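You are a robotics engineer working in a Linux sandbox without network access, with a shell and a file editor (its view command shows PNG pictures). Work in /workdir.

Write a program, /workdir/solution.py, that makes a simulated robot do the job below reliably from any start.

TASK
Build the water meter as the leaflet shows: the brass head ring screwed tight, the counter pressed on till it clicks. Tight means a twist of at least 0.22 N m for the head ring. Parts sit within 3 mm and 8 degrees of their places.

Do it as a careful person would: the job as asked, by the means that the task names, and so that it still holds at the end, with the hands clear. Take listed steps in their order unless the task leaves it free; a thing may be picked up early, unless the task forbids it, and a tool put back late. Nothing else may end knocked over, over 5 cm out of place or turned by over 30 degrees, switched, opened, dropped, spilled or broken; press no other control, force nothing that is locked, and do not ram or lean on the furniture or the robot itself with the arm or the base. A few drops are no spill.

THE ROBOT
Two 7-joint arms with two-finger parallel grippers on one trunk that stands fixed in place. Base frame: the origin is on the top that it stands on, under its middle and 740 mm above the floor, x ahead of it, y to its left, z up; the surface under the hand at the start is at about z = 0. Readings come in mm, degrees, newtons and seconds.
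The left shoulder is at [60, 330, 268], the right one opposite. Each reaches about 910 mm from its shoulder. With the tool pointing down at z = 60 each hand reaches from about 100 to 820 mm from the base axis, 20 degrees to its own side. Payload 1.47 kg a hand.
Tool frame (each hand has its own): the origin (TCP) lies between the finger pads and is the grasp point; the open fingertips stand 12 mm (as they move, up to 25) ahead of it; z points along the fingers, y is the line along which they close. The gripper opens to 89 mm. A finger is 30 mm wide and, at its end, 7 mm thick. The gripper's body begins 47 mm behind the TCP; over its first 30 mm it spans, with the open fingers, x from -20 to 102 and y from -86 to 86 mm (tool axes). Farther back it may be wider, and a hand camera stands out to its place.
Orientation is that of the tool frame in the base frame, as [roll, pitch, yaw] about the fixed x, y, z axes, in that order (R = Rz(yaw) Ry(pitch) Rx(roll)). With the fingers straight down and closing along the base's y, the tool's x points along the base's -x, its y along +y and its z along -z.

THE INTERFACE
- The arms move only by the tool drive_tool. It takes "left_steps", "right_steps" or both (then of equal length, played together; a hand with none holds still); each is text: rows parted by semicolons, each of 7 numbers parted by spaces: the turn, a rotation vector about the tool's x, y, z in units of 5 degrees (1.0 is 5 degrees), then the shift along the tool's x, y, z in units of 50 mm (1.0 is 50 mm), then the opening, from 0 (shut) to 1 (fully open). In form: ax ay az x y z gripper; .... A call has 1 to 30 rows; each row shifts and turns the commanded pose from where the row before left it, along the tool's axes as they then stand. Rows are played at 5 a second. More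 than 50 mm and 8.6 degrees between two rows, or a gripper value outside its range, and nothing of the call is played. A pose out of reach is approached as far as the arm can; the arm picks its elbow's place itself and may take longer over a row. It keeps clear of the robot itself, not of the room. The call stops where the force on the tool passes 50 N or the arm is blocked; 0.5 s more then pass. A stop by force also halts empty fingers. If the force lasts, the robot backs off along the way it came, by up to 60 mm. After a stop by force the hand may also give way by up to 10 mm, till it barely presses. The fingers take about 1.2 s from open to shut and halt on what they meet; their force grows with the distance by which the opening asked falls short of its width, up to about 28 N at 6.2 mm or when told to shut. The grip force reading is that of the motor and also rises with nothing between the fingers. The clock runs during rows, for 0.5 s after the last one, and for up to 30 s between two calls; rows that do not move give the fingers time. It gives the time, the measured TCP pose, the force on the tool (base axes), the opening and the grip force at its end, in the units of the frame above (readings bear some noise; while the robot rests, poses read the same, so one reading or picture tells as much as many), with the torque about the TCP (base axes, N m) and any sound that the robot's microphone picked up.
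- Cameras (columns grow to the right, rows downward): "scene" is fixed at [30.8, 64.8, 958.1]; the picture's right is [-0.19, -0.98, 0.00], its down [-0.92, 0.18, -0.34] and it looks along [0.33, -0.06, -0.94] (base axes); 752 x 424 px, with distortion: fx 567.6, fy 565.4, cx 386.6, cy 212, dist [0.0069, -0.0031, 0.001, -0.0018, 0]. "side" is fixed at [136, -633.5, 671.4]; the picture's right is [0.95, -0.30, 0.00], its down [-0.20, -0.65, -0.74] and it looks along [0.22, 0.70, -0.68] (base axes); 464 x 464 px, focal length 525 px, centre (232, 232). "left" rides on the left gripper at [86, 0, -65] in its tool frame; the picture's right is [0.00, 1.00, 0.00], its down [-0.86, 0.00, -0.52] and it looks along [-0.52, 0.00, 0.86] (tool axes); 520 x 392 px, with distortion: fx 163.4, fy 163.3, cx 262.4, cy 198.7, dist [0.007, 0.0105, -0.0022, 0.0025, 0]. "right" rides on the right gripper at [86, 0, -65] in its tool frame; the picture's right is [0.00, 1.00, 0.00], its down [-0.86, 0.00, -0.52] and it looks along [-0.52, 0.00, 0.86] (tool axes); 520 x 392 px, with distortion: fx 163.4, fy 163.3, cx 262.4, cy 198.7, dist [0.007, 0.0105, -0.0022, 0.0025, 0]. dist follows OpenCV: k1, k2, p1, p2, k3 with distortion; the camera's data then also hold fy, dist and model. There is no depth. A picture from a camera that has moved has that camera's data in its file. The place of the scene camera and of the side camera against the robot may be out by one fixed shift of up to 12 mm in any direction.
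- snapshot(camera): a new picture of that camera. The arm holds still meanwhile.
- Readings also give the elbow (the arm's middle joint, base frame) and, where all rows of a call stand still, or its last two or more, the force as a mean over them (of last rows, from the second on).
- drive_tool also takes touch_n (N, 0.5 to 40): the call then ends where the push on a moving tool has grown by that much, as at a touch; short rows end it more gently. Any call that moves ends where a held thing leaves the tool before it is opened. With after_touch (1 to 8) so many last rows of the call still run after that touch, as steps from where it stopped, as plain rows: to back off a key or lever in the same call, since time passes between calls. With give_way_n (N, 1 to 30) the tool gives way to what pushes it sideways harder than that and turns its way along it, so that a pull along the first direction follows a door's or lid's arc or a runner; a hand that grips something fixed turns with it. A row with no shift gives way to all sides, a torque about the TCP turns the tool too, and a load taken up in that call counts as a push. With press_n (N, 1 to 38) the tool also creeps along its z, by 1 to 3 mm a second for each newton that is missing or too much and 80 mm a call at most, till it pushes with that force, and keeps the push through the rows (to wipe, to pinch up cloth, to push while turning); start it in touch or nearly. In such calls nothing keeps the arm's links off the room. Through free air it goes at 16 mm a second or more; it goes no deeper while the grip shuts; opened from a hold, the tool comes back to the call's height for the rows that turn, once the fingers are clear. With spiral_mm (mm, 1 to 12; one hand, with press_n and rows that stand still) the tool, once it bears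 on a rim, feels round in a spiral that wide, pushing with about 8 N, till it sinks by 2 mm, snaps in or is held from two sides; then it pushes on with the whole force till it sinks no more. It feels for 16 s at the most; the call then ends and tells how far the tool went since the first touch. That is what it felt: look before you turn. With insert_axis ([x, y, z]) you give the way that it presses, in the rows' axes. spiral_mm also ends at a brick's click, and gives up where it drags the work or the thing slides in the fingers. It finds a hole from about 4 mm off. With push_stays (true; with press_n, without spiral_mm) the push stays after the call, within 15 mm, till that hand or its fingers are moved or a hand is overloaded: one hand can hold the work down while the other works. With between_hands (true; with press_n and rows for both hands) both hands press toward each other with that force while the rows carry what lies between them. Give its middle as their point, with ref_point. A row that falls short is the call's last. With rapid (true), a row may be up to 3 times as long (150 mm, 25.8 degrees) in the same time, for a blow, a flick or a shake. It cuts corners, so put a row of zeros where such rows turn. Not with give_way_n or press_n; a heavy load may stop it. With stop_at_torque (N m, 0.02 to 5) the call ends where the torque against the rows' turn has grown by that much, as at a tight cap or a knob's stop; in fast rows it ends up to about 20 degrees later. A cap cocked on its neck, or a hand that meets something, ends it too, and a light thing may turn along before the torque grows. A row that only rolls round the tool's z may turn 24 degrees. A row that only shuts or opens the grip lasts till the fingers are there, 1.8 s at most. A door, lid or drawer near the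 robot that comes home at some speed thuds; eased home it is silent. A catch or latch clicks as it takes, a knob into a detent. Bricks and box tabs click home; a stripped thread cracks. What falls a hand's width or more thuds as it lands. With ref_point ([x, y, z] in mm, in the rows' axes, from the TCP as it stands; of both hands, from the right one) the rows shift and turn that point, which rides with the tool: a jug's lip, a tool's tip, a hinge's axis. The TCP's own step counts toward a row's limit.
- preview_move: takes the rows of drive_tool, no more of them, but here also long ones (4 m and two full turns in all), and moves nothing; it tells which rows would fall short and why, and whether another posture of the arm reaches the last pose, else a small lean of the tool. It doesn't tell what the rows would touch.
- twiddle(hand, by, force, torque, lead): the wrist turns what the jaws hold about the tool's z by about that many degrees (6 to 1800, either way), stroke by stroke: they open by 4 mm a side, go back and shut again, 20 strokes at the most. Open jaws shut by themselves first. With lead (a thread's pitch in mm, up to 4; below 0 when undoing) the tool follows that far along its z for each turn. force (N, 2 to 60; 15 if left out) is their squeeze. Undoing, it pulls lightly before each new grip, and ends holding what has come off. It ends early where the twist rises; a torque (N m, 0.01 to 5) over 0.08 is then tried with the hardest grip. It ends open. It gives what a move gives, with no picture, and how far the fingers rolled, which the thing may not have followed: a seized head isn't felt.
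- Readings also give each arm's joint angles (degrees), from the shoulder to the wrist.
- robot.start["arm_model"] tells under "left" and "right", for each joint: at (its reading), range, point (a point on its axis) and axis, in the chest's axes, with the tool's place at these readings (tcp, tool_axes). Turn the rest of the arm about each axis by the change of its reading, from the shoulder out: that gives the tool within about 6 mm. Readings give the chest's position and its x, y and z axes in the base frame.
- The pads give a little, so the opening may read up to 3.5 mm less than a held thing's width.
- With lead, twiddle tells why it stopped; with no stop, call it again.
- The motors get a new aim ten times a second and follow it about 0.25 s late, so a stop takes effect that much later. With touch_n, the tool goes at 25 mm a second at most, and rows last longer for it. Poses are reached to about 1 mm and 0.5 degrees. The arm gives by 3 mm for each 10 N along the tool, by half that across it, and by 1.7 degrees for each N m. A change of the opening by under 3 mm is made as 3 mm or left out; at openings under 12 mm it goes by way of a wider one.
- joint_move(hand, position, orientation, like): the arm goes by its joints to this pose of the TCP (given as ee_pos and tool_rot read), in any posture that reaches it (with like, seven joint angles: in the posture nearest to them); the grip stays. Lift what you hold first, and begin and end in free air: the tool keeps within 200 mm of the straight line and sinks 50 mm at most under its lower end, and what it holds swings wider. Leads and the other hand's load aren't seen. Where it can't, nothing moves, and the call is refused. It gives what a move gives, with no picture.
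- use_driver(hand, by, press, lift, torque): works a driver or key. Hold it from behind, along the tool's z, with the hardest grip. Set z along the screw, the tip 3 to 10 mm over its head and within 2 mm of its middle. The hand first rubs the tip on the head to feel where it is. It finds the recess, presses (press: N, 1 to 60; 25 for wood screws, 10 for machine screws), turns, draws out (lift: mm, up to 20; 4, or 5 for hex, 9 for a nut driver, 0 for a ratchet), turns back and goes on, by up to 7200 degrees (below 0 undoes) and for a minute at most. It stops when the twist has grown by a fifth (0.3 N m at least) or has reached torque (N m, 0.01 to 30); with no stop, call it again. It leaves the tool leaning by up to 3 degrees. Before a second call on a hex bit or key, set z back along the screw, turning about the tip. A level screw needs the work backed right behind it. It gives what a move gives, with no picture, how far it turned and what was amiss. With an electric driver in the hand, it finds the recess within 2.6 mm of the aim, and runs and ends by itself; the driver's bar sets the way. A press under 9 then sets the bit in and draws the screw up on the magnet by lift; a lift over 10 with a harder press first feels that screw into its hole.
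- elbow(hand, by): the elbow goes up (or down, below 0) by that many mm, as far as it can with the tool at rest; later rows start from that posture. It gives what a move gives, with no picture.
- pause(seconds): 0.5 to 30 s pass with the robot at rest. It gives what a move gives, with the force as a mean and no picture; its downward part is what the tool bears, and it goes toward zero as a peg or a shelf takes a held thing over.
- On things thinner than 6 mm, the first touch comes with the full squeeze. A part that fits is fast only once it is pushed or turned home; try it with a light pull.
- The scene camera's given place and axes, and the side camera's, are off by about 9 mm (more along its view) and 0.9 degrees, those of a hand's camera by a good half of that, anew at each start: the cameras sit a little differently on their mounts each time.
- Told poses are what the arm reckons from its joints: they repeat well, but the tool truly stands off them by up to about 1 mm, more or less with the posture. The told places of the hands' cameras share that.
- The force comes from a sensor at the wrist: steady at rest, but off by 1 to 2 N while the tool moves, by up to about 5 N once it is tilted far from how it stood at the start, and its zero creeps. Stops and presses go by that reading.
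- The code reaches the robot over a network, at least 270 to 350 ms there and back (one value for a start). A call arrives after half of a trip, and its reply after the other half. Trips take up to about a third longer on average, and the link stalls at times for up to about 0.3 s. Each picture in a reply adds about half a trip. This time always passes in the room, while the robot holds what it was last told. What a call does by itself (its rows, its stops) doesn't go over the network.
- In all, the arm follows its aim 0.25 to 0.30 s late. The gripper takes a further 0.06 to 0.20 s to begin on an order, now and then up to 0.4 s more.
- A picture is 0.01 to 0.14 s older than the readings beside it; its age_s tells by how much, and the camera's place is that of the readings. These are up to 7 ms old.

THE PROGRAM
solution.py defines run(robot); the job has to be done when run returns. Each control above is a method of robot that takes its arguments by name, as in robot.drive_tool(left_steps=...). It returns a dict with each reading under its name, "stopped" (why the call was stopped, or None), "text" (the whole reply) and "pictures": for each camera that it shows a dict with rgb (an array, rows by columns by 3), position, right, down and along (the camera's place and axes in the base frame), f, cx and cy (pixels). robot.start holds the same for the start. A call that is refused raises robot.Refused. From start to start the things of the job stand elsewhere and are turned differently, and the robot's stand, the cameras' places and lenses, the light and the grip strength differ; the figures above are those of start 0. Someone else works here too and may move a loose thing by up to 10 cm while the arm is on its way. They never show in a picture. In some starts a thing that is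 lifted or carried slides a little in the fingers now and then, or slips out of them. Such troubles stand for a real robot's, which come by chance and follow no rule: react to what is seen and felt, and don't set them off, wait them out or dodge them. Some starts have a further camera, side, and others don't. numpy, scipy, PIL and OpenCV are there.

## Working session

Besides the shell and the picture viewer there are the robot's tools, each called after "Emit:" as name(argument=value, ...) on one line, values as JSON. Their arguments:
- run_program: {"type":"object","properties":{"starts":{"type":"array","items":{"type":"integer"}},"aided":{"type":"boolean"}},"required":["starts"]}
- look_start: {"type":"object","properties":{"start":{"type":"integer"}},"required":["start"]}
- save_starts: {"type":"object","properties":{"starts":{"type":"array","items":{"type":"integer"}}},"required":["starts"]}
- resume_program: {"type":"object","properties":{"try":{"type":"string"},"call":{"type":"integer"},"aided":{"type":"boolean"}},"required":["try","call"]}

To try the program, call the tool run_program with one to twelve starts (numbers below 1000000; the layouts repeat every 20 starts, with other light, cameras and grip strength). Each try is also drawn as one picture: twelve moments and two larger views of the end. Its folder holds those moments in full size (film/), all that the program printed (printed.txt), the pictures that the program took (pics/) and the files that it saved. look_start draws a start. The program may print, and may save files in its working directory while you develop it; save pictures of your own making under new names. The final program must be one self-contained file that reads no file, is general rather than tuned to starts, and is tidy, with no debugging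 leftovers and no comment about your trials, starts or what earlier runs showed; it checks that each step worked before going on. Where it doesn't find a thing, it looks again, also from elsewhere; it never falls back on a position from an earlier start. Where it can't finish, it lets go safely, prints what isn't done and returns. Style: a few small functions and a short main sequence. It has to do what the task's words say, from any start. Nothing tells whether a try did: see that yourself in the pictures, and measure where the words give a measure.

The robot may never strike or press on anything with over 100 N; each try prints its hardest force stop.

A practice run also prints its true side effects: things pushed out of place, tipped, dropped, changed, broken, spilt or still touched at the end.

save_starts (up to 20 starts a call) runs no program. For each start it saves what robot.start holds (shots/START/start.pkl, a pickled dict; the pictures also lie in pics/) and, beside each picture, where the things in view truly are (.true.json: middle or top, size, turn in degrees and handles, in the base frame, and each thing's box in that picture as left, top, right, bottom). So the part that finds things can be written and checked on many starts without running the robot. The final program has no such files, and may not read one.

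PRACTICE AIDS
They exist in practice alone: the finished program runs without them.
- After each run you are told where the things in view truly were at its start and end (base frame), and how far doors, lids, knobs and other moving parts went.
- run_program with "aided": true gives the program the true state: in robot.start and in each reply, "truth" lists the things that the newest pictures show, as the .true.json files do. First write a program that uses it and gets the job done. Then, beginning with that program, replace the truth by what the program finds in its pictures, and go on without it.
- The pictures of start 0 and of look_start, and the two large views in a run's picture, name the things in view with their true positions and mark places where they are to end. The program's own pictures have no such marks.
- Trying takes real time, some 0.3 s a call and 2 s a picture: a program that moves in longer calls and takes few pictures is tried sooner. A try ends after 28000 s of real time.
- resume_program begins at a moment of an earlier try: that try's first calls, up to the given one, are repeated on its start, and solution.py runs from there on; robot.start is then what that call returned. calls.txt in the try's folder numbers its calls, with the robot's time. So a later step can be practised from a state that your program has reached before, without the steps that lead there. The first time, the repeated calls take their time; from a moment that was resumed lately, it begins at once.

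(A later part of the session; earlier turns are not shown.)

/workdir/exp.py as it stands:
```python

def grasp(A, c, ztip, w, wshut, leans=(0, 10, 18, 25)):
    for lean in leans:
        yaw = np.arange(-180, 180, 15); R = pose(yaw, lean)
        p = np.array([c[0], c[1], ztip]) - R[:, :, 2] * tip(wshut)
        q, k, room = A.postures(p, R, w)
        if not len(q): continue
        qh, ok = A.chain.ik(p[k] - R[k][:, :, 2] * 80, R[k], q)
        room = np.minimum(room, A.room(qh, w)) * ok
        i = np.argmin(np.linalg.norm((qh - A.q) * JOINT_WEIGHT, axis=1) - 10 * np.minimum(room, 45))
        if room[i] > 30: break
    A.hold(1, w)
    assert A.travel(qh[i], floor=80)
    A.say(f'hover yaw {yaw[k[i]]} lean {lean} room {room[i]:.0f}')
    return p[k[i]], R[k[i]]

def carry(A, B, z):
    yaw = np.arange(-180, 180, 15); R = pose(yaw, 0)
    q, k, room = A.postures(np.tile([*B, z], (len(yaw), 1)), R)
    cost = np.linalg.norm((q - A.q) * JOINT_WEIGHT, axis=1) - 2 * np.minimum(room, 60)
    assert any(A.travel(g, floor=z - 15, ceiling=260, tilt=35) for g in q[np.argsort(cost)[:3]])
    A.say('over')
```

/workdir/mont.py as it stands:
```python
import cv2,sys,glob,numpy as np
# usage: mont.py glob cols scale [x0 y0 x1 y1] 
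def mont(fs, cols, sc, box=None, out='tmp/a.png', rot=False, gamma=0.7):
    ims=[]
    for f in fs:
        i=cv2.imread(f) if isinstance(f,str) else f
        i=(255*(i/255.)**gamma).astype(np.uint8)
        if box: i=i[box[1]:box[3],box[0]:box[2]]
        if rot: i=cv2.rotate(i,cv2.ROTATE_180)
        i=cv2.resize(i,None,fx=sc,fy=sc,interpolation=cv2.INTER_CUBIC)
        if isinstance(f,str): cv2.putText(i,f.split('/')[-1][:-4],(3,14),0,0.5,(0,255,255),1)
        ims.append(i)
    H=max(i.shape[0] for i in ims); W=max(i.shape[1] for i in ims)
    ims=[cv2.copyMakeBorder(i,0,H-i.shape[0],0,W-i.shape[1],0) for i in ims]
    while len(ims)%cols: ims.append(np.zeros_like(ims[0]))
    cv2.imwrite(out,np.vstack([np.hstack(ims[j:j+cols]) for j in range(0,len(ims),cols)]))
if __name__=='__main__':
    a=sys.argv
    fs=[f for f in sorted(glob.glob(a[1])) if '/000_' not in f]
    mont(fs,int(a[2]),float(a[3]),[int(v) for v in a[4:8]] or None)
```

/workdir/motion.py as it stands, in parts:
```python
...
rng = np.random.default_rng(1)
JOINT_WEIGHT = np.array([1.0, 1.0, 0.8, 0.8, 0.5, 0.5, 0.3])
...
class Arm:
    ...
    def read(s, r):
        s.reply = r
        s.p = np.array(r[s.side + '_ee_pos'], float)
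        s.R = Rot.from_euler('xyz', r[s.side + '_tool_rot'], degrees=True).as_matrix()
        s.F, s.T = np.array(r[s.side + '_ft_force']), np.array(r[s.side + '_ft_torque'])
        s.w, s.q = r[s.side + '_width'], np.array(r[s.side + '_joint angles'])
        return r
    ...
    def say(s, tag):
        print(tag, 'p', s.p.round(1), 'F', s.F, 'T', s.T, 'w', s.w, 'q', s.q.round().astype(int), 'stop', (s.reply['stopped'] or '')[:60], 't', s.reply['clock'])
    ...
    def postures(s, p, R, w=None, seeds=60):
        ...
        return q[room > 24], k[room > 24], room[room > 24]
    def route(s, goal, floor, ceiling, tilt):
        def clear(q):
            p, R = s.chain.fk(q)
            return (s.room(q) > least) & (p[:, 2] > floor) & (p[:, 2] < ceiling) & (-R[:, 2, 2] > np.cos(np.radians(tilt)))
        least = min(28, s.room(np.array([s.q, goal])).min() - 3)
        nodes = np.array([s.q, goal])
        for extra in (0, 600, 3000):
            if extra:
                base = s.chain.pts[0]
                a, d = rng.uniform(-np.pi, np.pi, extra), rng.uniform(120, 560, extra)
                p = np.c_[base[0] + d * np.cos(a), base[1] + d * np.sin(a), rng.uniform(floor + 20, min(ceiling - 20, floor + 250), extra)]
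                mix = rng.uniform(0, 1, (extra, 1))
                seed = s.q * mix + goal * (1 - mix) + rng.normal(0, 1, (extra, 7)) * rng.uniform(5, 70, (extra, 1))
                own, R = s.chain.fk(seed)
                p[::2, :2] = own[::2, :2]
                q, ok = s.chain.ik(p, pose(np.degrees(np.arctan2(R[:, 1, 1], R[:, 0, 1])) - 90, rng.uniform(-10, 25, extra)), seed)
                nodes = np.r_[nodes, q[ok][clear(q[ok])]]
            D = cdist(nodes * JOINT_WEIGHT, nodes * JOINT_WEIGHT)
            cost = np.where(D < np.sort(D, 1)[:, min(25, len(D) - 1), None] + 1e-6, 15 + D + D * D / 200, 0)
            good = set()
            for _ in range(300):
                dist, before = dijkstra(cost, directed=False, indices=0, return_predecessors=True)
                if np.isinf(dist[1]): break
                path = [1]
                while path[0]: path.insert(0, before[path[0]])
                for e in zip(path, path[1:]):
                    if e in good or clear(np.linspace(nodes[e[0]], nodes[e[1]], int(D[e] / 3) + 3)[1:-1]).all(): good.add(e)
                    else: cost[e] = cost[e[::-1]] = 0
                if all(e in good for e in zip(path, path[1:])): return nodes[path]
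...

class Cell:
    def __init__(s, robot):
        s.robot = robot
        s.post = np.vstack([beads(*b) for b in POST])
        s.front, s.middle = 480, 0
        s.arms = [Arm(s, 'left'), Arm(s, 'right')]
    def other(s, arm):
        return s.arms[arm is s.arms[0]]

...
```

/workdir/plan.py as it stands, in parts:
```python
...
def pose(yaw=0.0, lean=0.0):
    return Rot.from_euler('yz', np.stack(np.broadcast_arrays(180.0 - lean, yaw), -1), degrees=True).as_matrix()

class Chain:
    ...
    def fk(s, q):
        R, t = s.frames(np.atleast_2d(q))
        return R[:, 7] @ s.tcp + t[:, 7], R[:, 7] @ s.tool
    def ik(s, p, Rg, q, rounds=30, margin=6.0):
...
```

```bash
cd /workdir; D=$(ls -d runs/*_start11 | tail -1); cut -c1-160 $D/printed.txt | head -22; tail -3 $D/calls.txt; python3 -c "
from mont import *
mont(sorted(glob.glob('$D/pics/*right.png'))[-10:],5,1.9,[180,130,345,310])
"
```

```text
True
True
obs p [290.7 229.4 110.1] F [-0.2  0.1 -0.3] T [-0.02 -0.03  0.02] w 34.1 q [ 116   11 -118  148 -143  -44 -122] stop  t 122.0
hover yaw -105 lean 0 room 31 p [ 239.6 -321.2  109.2] F [0.  0.2 0.1] T [-0.02  0.02  0.01] w 61.9 q [  99  -67  -63  164  122  -75 -171] stop  t 131.5
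[]
touch p [ 240.1 -321.    31.4] F [0.1 0.2 0.7] T [-0.02  0.04  0.01] w 61.9 q [ 105  -60  -82  169  104  -62 -163] stop stopped in row 3 (right hand): the force
at p [ 240.  -320.9   33.3] F [0.  0.  0.1] T [0.   0.01 0.01] w 61.9 q [ 104  -60  -81  169  105  -62 -163] stop  t 136.0
w46 p [ 240.  -320.8   33.2] F [0.  0.1 0.2] T [0.   0.01 0.  ] w 46.3 q [ 104  -60  -81  169  105  -62 -163] stop  t 138.9
1.0
   TRUE sealing ring [240.0, -321.0, 19.0] tilt 0 yaw -76.0 [15.0, 23.0] [47.0, 47.0, 8.0]
no route
no route
no route
Traceback (most recent call last):
  File "solution.py", line 253, in run
    A.go([c[0], c[1], 140], R); carry(A, B, 140); p, r = A.snap(); show(r, n)
                                ~~~~~^^^^^^^^^^^
  File "solution.py", line 233, in carry
100 140.3 s drive_tool
101 140.7 s snapshot
102 142.5 s drive_tool
```

View /workdir/tmp/a.png

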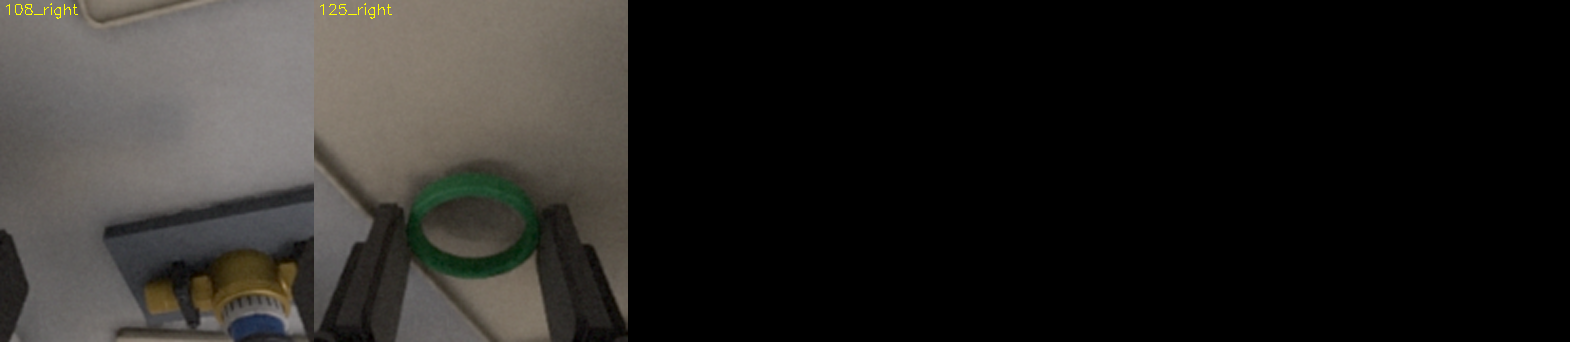

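```bash
cd /workdir; cat plan.py motion.py > m.py; cat > t5.py <<'EOF'
from m import *
import pickle,time
np.set_printoptions(precision=0,suppress=True,linewidth=200)
class R: pass
robot=R(); robot.start=pickle.load(open(f'shots/11/start.pkl','rb'))
cell=Cell(robot); L,A=cell.arms
L.q=np.array([116,11,-118,148,-143,-44,-122.]); A.q=np.array([104,-60,-81,169,105,-62,-163.]); A.w=46
(p,),(Rr,)=A.chain.fk(A.q); A.q=A.chain.ik(np.array([[240,-321,140.]]),Rr,[A.q])[0][0]
print(A.q,A.room(A.q[None]))
yaw = np.arange(-180, 180, 15); Rr = pose(yaw, 0)
q, k, room = A.postures(np.tile([290,9,140], (len(yaw), 1)), Rr)
cost = np.linalg.norm((q - A.q) * JOINT_WEIGHT, axis=1) - 2 * np.minimum(room, 60)
for i in np.argsort(cost)[:6]:
    print(q[i],room[i],yaw[k[i]])
    Q=np.linspace(A.q,q[i],12); p,Rr=A.chain.fk(Q); print('  ',A.room(Q),p[:,2],np.degrees(np.arccos(-Rr[:,2,2])))
    t=time.time(); print(A.route(q[i],125,260,35),time.time()-t)
EOF
python3 t5.py
```

```text
[ 102.  -72.  -57.  161.  126.  -83. -169.] [56.]
[ 103.   -6.  -47.  137.   -6.   47. -149.] 136.50584993403868 30
   [ 56.  64.  76.  91. 107. 122. 140. 145. 126.  99. 119. 137.] [140. 147. 174. 214. 257. 292. 308. 302. 272. 227. 179. 140.] [ 0. 16. 32. 45. 55. 61. 62. 58. 48. 35. 18.  0.]
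None 3.4050822257995605
[ 107.   -7.  -50.  137.   -7.   47. -134.] 126.39209247341617 15
   [ 56.  65.  77.  92. 107. 122. 140. 145. 125.  97. 117. 126.] [140. 146. 171. 209. 251. 285. 302. 295. 267. 224. 177. 140.] [ 0. 16. 31. 44. 55. 61. 62. 57. 48. 35. 18.  0.]
None 2.751178741455078
[ 121.  -10.  -64.  137.  -12.   48. -160.] 141.00000000000006 45
   [ 56.  67.  80.  94. 107. 123. 140. 145. 105.  94. 121. 141.] [140. 141. 160. 193. 230. 261. 277. 272. 248. 210. 169. 140.] [ 0. 16. 30. 43. 53. 59. 60. 56. 47. 34. 18.  0.]
None 2.338188409805298
[  91.   -5.  -35.  137.   -4.   47. -151.] 136.50584993821664 30
   [ 56.  62.  73.  87. 105. 122. 140. 145. 136. 104. 120. 137.] [140. 151. 184. 230. 279. 317. 333. 323. 289. 239. 185. 140.] [ 0. 17. 33. 47. 57. 63. 64. 59. 49. 35. 18.  0.]
None 2.1323435306549072
[ 111.   -7.  -55.  137.   -8.   47. -103.] 128.727052902954 -15
   [ 56.  65.  78.  94. 106. 122. 140. 145. 125.  98. 116. 129.] [140. 144. 167. 204. 244. 277. 293. 288. 261. 219. 175. 140.] [ 0. 16. 31. 44. 54. 60. 61. 57. 48. 35. 18.  0.]
None 2.230839252471924
[  90.   -5.  -34.  137.   -4.   47. -151.] 136.5058499382166 30
   [ 56.  62.  73.  87. 105. 122. 140. 145. 136. 105. 120. 137.] [140. 152. 184. 231. 280. 318. 334. 324. 290. 240. 185. 140.] [ 0. 17. 33. 47. 58. 64. 64. 59. 49. 35. 18.  0.]
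None 2.5620148181915283
```

```bash
cd /workdir; python3 - <<'EOF'
s=open('motion.py').read()
a=s.index('    def route('); b=s.index('class Cell')
s=s[:a]+'''    def route(s, goals, price, floor, ceiling, tilt, least):
        def clear(q):
            p, R = s.chain.fk(q)
            return (s.room(q) > least) & (p[:, 2] > floor) & (p[:, 2] < ceiling) & (-R[:, 2, 2] > np.cos(np.radians(tilt)))
        least = min(least, s.room(s.q[None])[0] - 3)
        n = 900
        mix = rng.uniform(0, 1, (n, 1))
        seed = s.q * mix + goals[rng.integers(len(goals), size=n)] * (1 - mix) + rng.normal(0, 1, (n, 7)) * rng.uniform(0, 60, (n, 1))
        p, R = s.chain.fk(seed)
        p[:, 2] = rng.uniform(floor + 20, min(ceiling - 20, floor + 200), n)
        q, ok = s.chain.ik(p, pose(np.degrees(np.arctan2(R[:, 1, 1], R[:, 0, 1])) - 90, rng.uniform(-10, 20, n)), seed, 15)
        nodes = np.r_[s.q[None], goals, q[ok][clear(q[ok])]]
        D = cdist(nodes * JOINT_WEIGHT, nodes * JOINT_WEIGHT)
        cost = np.where(D < np.sort(D, 1)[:, min(20, len(D) - 1), None] + 1e-6, 15 + D + D * D / 400, 0)
        cost[0, 1:len(goals) + 1] = 15 + D[0, 1:len(goals) + 1]
        good = set()
        for _ in range(400):
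            dist, before = dijkstra(csr_matrix(cost), directed=False, indices=0, return_predecessors=True)
            path = [1 + np.argmin(dist[1:len(goals) + 1] + price)]
            if np.isinf(dist[path[0]]): return None
            while path[0]: path.insert(0, before[path[0]])
            for e in zip(path, path[1:]):
                if e in good or clear(np.linspace(nodes[e[0]], nodes[e[1]], int(D[e] / 3) + 3)[1:-1]).all(): good.add(e)
                else: cost[e] = cost[e[::-1]] = 0
            if all(e in good for e in zip(path, path[1:])): return nodes[path], path[-1] - 1
    def travel(s, goals, price, floor=100, ceiling=600, tilt=100):
        best = np.argsort(np.linalg.norm((goals - s.q) * JOINT_WEIGHT, axis=1) + price)[:150]
        for k, least in enumerate((28, 28, 36, 45, 24)):
            plan = s.route(goals[best], price[best], floor, ceiling + 80 * k, tilt + 20 * k, least)
            if plan is None: print('no route', k); continue
            if s.follow(plan[0]): return best[plan[1]]
    def follow(s, path):
        for a, b in zip(path, path[1:]):
            for q in np.linspace(a, b, int(np.abs((b - a) * JOINT_WEIGHT).max() / 45) + 2)[1:]:
                (p,), (R,) = s.chain.fk(q)
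                try:
                    s.read(s.robot.joint_move(hand=s.side, position=p.tolist(), orientation=Rot.from_matrix(R).as_euler('xyz', degrees=True).tolist(), like=q.tolist()))
                except s.robot.Refused as e:
                    print('refused', e, q.round(), s.room(q[None])); return False
                s.aim = (p, R)
        return True
    def visit(s, p, R, w=None, **k):
        q, _, room = s.postures(np.array(p, float), R, w, 200)
        return s.travel(q, -2 * np.minimum(room, 60), **k) is not None

'''+s[b:]
s='from scipy.sparse import csr_matrix\n'+s
open('motion.py','w').write(s)
s=open('exp.py').read()
s=s.replace("assert A.travel(qh[i], floor=80)","i = A.travel(qh, -10 * np.minimum(room, 45), floor=80)")
a=s.index("    cost = np"); b=s.index("    A.say('over')")
s=s[:a]+"    assert A.travel(q, -2 * np.minimum(room, 60), floor=z - 15, ceiling=260, tilt=35) is not None\n"+s[b:]
open('exp.py','w').write(s)
EOF
cat plan.py motion.py > m.py; python3 - <<'EOF'
from m import *
import pickle,time
np.set_printoptions(precision=0,suppress=True,linewidth=200)
class R: pass
robot=R(); robot.start=pickle.load(open(f'shots/11/start.pkl','rb'))
cell=Cell(robot); L,A=cell.arms
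L.q=np.array([116,11,-118,148,-143,-44,-122.]); A.q=np.array([102,-72,-57,161,126,-83,-169.]); A.w=46
yaw = np.arange(-180, 180, 15); Rr = pose(yaw, 0)
q, k, room = A.postures(np.tile([290,9,140], (len(yaw), 1)), Rr)
A.follow=lambda p: print(p) or True
t=time.time(); print(A.travel(q,-2*np.minimum(room,60),125,260,35),time.time()-t)
for st,pts in ((8,[(147,103),(645,105),(17,356)]),(17,[(228,101),(660,143),(108,296)]),(10,[(82,62),(24,384)]),(15,[(138,10),(8,290)])):
    c=pickle.load(open(f'shots/{st}/start.pkl','rb'))['pictures']['scene']
    for u,v in pts:
        d=c['along']+c['right']*(u-c['cx'])/c['f']+c['down']*(v-c['cy'])/c['f']
        print(st,c['position']-d*c['position'][2]/d[2])
EOF
```

```text
[[ 102.  -72.  -57.  161.  126.  -83. -169.]
 [  92.  -59.  -38.  154.  148.  -79. -169.]
 [  65.  -37.  -37.  148.  161.  -68. -126.]
 [  47.   -6.  -20.  123.  169.  -59. -117.]
 [  33.   25.   31.  103.  165.  -56. -110.]]
12 1.0792591571807861
8 [731. 838.   0.]
8 [ 747. -873.    0.]
8 [-59. 834.   0.]
17 [764. 812.  -0.]
17 [ 770. -928.    0.]
17 [-49. 807.   0.]
10 [ -44. -959.    0.]
10 [ 755. -956.    0.]
15 [725. 819.   0.]
15 [-57. 814.   0.]
```

```bash
cd /workdir && ls && cat plan.py && cat motion.py && cat exp.py
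```

```text
exp.py
kin.py
lib0.py
m.py
mont.py
motion.py
pics
plan.py
runs
shots
solution.py
start0
t1.py
t2.py
t3.py
t4.py
t5.py
tmp
import numpy as np
from scipy.spatial.transform import Rotation as Rot

LINKS = [
    (0, (0, 0, -240), (0, 0, -120), 48), (1, (0, -10, -90), (0, -15, 0), 46),
    (2, (0, 20, 0), (0, 88, 0), 46), (2, (0, 88, 0), (0, 88, 130), 44), (2, (0, 88, 130), (0, 0, 135), 46),
    (2, (0, 0, 135), (0, 0, 200), 48), (3, (0, 0, 200), (52, 35, 293), 48), (3, (52, 35, 293), (52, -70, 293), 48),
    (4, (52, -70, 293), (-25, -65, 360), 46), (4, (-25, -65, 360), (-25, 0, 380), 44),
    (4, (-25, 0, 380), (-25, 0, 490), 42), (5, (-25, 0, 490), (-25, -65, 570), 34),
    (5, (-25, -65, 570), (-25, -60, 635), 36), (6, (-25, -60, 635), (-25, 20, 635), 42),
    (6, (-25, 20, 635), (-101, 0, 625), 42), (6, (-101, 0, 625), (-101, 0, 750), 42)]
POST = [((0, 0, 10), (0, 0, 60), 47), ((62, 0, 95), (-70, 0, 95), 30), ((-5, 0, 110), (-195, 0, 700), 16),
        ((-140, -40, 770), (-140, 40, 770), 90), ((-10, 330, 25), (-20, 330, 25), 28), ((-10, -330, 25), (-20, -330, 25), 28)]

def beads(a, b, r):
    n = int(np.ceil(np.linalg.norm(np.subtract(a, b)) / r)) + 1
    return np.c_[np.linspace(a, b, n), np.full(n, r)]

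def hand_balls(w):
    half = [(0, w / 2 + 5, 10, 12), (0, w / 2 + 12, -18, 17), (0, w / 2 + 24, -50, 19), (0, 24, -92, 38)]
    return np.array(half + [(x, -y, z, r) for x, y, z, r in half] + [(92, 0, -72, 26), (60, 0, -100, 14)], float)

def pose(yaw=0.0, lean=0.0):
    return Rot.from_euler('yz', np.stack(np.broadcast_arrays(180.0 - lean, yaw), -1), degrees=True).as_matrix()

class Chain:
    def __init__(s, model, chest):
        s.at = np.array(model['at']); s.lo, s.hi = np.array(model['range']).T
        s.pts = np.array(model['point']) + chest; s.axes = np.array(model['axis'])
        s.axes /= np.linalg.norm(s.axes, axis=1, keepdims=True)
        s.tcp = np.array(model['tcp']) + chest; s.tool = Rot.from_matrix(np.array(model['tool_axes']).T).as_matrix()
        s.K = np.cross(np.eye(3), s.axes[:, None])
        R, t = s.frames(np.zeros((1, 7)))
        s.balls, s.link = [], []
        for k, a, b, r in LINKS:
            B = beads(a, b, r)
            X = B[:, :3] * [1, -np.sign(s.pts[0, 1]), 1] + s.pts[0]
            s.balls += list(np.c_[(X - t[0, k]) @ R[0, k], B[:, 3]]); s.link += [k] * len(B)
        s.balls = np.array(s.balls); s.link = np.array(s.link + [7] * len(hand_balls(0)))
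    def frames(s, q):
        R, t = np.tile(np.eye(3), (len(q), 8, 1, 1)), np.zeros((len(q), 8, 3))
        a = np.radians(q - s.at)[..., None, None]
        turn = np.eye(3) + np.sin(a) * s.K + (1 - np.cos(a)) * (s.K @ s.K)
        for i in range(7):
            R[:, i + 1] = R[:, i] @ turn[:, i]
            t[:, i + 1] = t[:, i] + (R[:, i] - R[:, i + 1]) @ s.pts[i]
        return R, t
    def fk(s, q):
        R, t = s.frames(np.atleast_2d(q))
        return R[:, 7] @ s.tcp + t[:, 7], R[:, 7] @ s.tool
    def ik(s, p, Rg, q, rounds=30, margin=6.0):
        q = np.array(q, float)
        for k in range(rounds + 1):
            R, t = s.frames(q)
            tcp = R[:, 7] @ s.tcp + t[:, 7]
            e = np.c_[(p - tcp) / 300, Rot.from_matrix(Rg @ (R[:, 7] @ s.tool).transpose(0, 2, 1)).as_rotvec()]
            if k == rounds:
                return q, np.abs(e).max(1) < 1e-3
            A = np.einsum('nkij,kj->nki', R[:, :7], s.axes)
            P = np.einsum('nkij,kj->nki', R[:, :7], s.pts) + t[:, :7]
            J = np.concatenate([np.cross(A, tcp[:, None] - P) / 300, A], 2)
            for _ in range(2):
                d = (J @ np.linalg.solve(J.transpose(0, 2, 1) @ J + 1e-3 * np.eye(6), e[..., None]))[..., 0]
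                J[((q <= s.lo + margin) & (d < 0)) | ((q >= s.hi - margin) & (d > 0))] = 0
            d *= np.minimum(1, 0.5 / (np.abs(d).max(1, keepdims=True) + 1e-9))
            q = np.clip(q + np.degrees(d), s.lo + margin, s.hi - margin)
    def shape(s, q, w):
        R, t = s.frames(np.atleast_2d(q))
        H = hand_balls(w)
        B = np.r_[s.balls, np.c_[H[:, :3] @ s.tool.T + s.tcp, H[:, 3]]]
        return np.einsum('nkij,kj->nki', R[:, s.link], B[:, :3]) + t[:, s.link], B[:, 3]
    def clearance(s, q, w, others):
        X, r = s.shape(q, w)
        def gap(i, Y, ry):
            A = X[:, i]
            d2 = (A * A).sum(-1)[..., None] + (Y * Y).sum(-1)[..., None, :] - 2 * A @ np.swapaxes(Y, -1, -2)
            return (np.sqrt(np.maximum(d2, 0)) - r[i, None] - ry).min((1, 2))
        k = s.link
        return np.stack([gap(k >= 5, X[:, k <= 2], r[k <= 2]), gap(k == 7, X[:, (k == 3) | (k == 4)], r[(k == 3) | (k == 4)]),
                         gap((k == 3) | (k == 4), X[:, k == 0], r[k == 0]), gap(k >= 2, others[:, :3], others[:, 3]), (X[..., 2] - r)[:, (k > 1) & (r > 13)].min(1)], 1)
from scipy.sparse import csr_matrix
from scipy.sparse.csgraph import dijkstra
from scipy.spatial.distance import cdist
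OPEN = 88.7
rng = np.random.default_rng(1)
JOINT_WEIGHT = np.array([1.0, 1.0, 0.8, 0.8, 0.5, 0.5, 0.3])

class Stuck(Exception):
    pass

def tip(w):
    return np.sqrt(55 ** 2 - (w / 2 - 8.9) ** 2) - 30.0

class Arm:
    def __init__(s, cell, side):
        s.cell, s.robot, s.side = cell, cell.robot, side
        s.chain = Chain(s.robot.start['arm_model'][side], np.array(s.robot.start['chest position']))
        s.read(s.robot.start)
        s.aim, s.grip = (s.p, s.R), min(OPEN, s.w)
    def read(s, r):
        s.reply = r
        s.p = np.array(r[s.side + '_ee_pos'], float)
        s.R = Rot.from_euler('xyz', r[s.side + '_tool_rot'], degrees=True).as_matrix()
        s.F, s.T = np.array(r[s.side + '_ft_force']), np.array(r[s.side + '_ft_torque'])
        s.w, s.q = r[s.side + '_width'], np.array(r[s.side + '_joint angles'])
        return r
    def rows(s, p, R, step, turn=8.0):
        p0, C = s.aim
        rv = Rot.from_matrix(C.T @ R).as_rotvec(degrees=True)
        n = int(max(1, np.ceil(np.linalg.norm(p - p0) / step), np.ceil(np.linalg.norm(rv) / turn)))
        return [[*(rv / n / 5), *((C @ Rot.from_rotvec(rv * i / n, degrees=True).as_matrix()).T @ (p - p0) / n / 50), s.grip / OPEN] for i in range(n)]
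    def play(s, rows, **k):
        for i in range(0, len(rows), 30):
            txt = '; '.join(' '.join(f'{v:.5f}' for v in r) for r in rows[i:i + 30])
            s.read(s.robot.drive_tool(**{s.side + '_steps': txt}, **k))
            if s.reply['stopped']: break
        return s.reply['stopped']
    def go(s, p, R=None, step=30.0, **k):
        p, R = np.array(p, float), s.aim[1] if R is None else R
        stopped = s.play(s.rows(p, R, step), **k)
        there = not stopped and np.linalg.norm(s.p - p) < 3
        s.aim = (p, R) if there else (s.p, s.R)
        return there
    def hold(s, n=1, grip=None, **k):
        s.grip = s.grip if grip is None else min(grip, OPEN)
        return s.play([[0] * 6 + [s.grip / OPEN]] * n, **k)
    def snap(s, cam=None):
        r = s.robot.snapshot(camera=cam or s.side)
        return r['pictures'][cam or s.side], r
    def say(s, tag):
        print(tag, 'p', s.p.round(1), 'F', s.F, 'T', s.T, 'w', s.w, 'q', s.q.round().astype(int), 'stop', (s.reply['stopped'] or '')[:60], 't', s.reply['clock'])
    def room(s, q, w=None):
        other = s.cell.other(s)
        X, r = other.chain.shape(other.q, other.w)
        c = s.chain.clearance(q, s.w if w is None else w, np.r_[s.cell.post, np.c_[X[0], r]])
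        X, r = s.chain.shape(q, s.w if w is None else w)
        front = (s.cell.front - X[..., 0] + 0.58 * np.minimum(X[..., 2], 330)) * 0.86 - r
        sides = 680 - np.abs(X[..., 1] - s.cell.middle) - r
        return np.min([c.min(1), front.min(1) + 20, sides.min(1) + 20], 0)
    def postures(s, p, R, w=None, seeds=60):
        p, R = np.atleast_2d(p), R.reshape(-1, 3, 3)
        k = np.repeat(np.arange(len(p)), seeds)
        q0 = rng.uniform(s.chain.lo, s.chain.hi, (len(k), 7))
        q0[::4] = s.q + rng.normal(0, 20, q0[::4].shape)
        q, ok = s.chain.ik(p[k], R[k], q0, margin=10)
        q, k = q[ok], k[ok]
        room = s.room(q, w) if len(q) else np.zeros(0)
        return q[room > 24], k[room > 24], room[room > 24]
    def route(s, goals, price, floor, ceiling, tilt, least):
        def clear(q):
            p, R = s.chain.fk(q)
            return (s.room(q) > least) & (p[:, 2] > floor) & (p[:, 2] < ceiling) & (-R[:, 2, 2] > np.cos(np.radians(tilt)))
        least = min(least, s.room(s.q[None])[0] - 3)
        n = 900
        mix = rng.uniform(0, 1, (n, 1))
        seed = s.q * mix + goals[rng.integers(len(goals), size=n)] * (1 - mix) + rng.normal(0, 1, (n, 7)) * rng.uniform(0, 60, (n, 1))
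        p, R = s.chain.fk(seed)
        p[:, 2] = rng.uniform(floor + 20, min(ceiling - 20, floor + 200), n)
        q, ok = s.chain.ik(p, pose(np.degrees(np.arctan2(R[:, 1, 1], R[:, 0, 1])) - 90, rng.uniform(-10, 20, n)), seed, 15)
        nodes = np.r_[s.q[None], goals, q[ok][clear(q[ok])]]
        D = cdist(nodes * JOINT_WEIGHT, nodes * JOINT_WEIGHT)
        cost = np.where(D < np.sort(D, 1)[:, min(20, len(D) - 1), None] + 1e-6, 15 + D + D * D / 400, 0)
        cost[0, 1:len(goals) + 1] = 15 + D[0, 1:len(goals) + 1]
        good = set()
        for _ in range(400):
            dist, before = dijkstra(csr_matrix(cost), directed=False, indices=0, return_predecessors=True)
            path = [1 + np.argmin(dist[1:len(goals) + 1] + price)]
            if np.isinf(dist[path[0]]): return None
            while path[0]: path.insert(0, before[path[0]])
            for e in zip(path, path[1:]):
                if e in good or clear(np.linspace(nodes[e[0]], nodes[e[1]], int(D[e] / 3) + 3)[1:-1]).all(): good.add(e)
                else: cost[e] = cost[e[::-1]] = 0
            if all(e in good for e in zip(path, path[1:])): return nodes[path], path[-1] - 1
    def travel(s, goals, price, floor=100, ceiling=600, tilt=100):
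        best = np.argsort(np.linalg.norm((goals - s.q) * JOINT_WEIGHT, axis=1) + price)[:150]
        for k, least in enumerate((28, 28, 36, 45, 24)):
            plan = s.route(goals[best], price[best], floor, ceiling + 80 * k, tilt + 20 * k, least)
            if plan is None: print('no route', k); continue
            if s.follow(plan[0]): return best[plan[1]]
    def follow(s, path):
        for a, b in zip(path, path[1:]):
            for q in np.linspace(a, b, int(np.abs((b - a) * JOINT_WEIGHT).max() / 45) + 2)[1:]:
                (p,), (R,) = s.chain.fk(q)
                try:
                    s.read(s.robot.joint_move(hand=s.side, position=p.tolist(), orientation=Rot.from_matrix(R).as_euler('xyz', degrees=True).tolist(), like=q.tolist()))
                except s.robot.Refused as e:
                    print('refused', e, q.round(), s.room(q[None])); return False
                s.aim = (p, R)
        return True
    def visit(s, p, R, w=None, **k):
        q, _, room = s.postures(np.array(p, float), R, w, 200)
        return s.travel(q, -2 * np.minimum(room, 60), **k) is not None

class Cell:
    def __init__(s, robot):
        s.robot = robot
        s.post = np.vstack([beads(*b) for b in POST])
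        s.front, s.middle = 480, 0
        s.arms = [Arm(s, 'left'), Arm(s, 'right')]
    def other(s, arm):
        return s.arms[arm is s.arms[0]]

def truth(r):
    return {t['name']: t for t in r['truth']}
def show(r, *names):
    T = truth(r)
    for n in names:
        if n in T: print('   TRUE', n, T[n]['centre'], 'tilt', T[n]['tilt'], 'yaw', T[n]['yaw'], T[n]['foot_top_z'], T[n]['size'])
        else: print('   TRUE', n, 'unseen')
def extra(r):
    return [l for l in r['text'].split('\n') if not l.startswith(('left_', 'right_', 'chest', 'clock')) and 'allow a turn' not in l]

def grasp(A, c, ztip, w, wshut, leans=(0, 10, 18, 25)):
    for lean in leans:
        yaw = np.arange(-180, 180, 15); R = pose(yaw, lean)
        p = np.array([c[0], c[1], ztip]) - R[:, :, 2] * tip(wshut)
        q, k, room = A.postures(p, R, w)
        if not len(q): continue
        qh, ok = A.chain.ik(p[k] - R[k][:, :, 2] * 80, R[k], q)
        room = np.minimum(room, A.room(qh, w)) * ok
        i = np.argmin(np.linalg.norm((qh - A.q) * JOINT_WEIGHT, axis=1) - 10 * np.minimum(room, 45))
        if room[i] > 30: break
    A.hold(1, w)
    i = A.travel(qh, -10 * np.minimum(room, 45), floor=80)
    A.say(f'hover yaw {yaw[k[i]]} lean {lean} room {room[i]:.0f}')
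    return p[k[i]], R[k[i]]

def carry(A, B, z):
    yaw = np.arange(-180, 180, 15); R = pose(yaw, 0)
    q, k, room = A.postures(np.tile([*B, z], (len(yaw), 1)), R)
    assert A.travel(q, -2 * np.minimum(room, 60), floor=z - 15, ceiling=260, tilt=35) is not None
    A.say('over')
```

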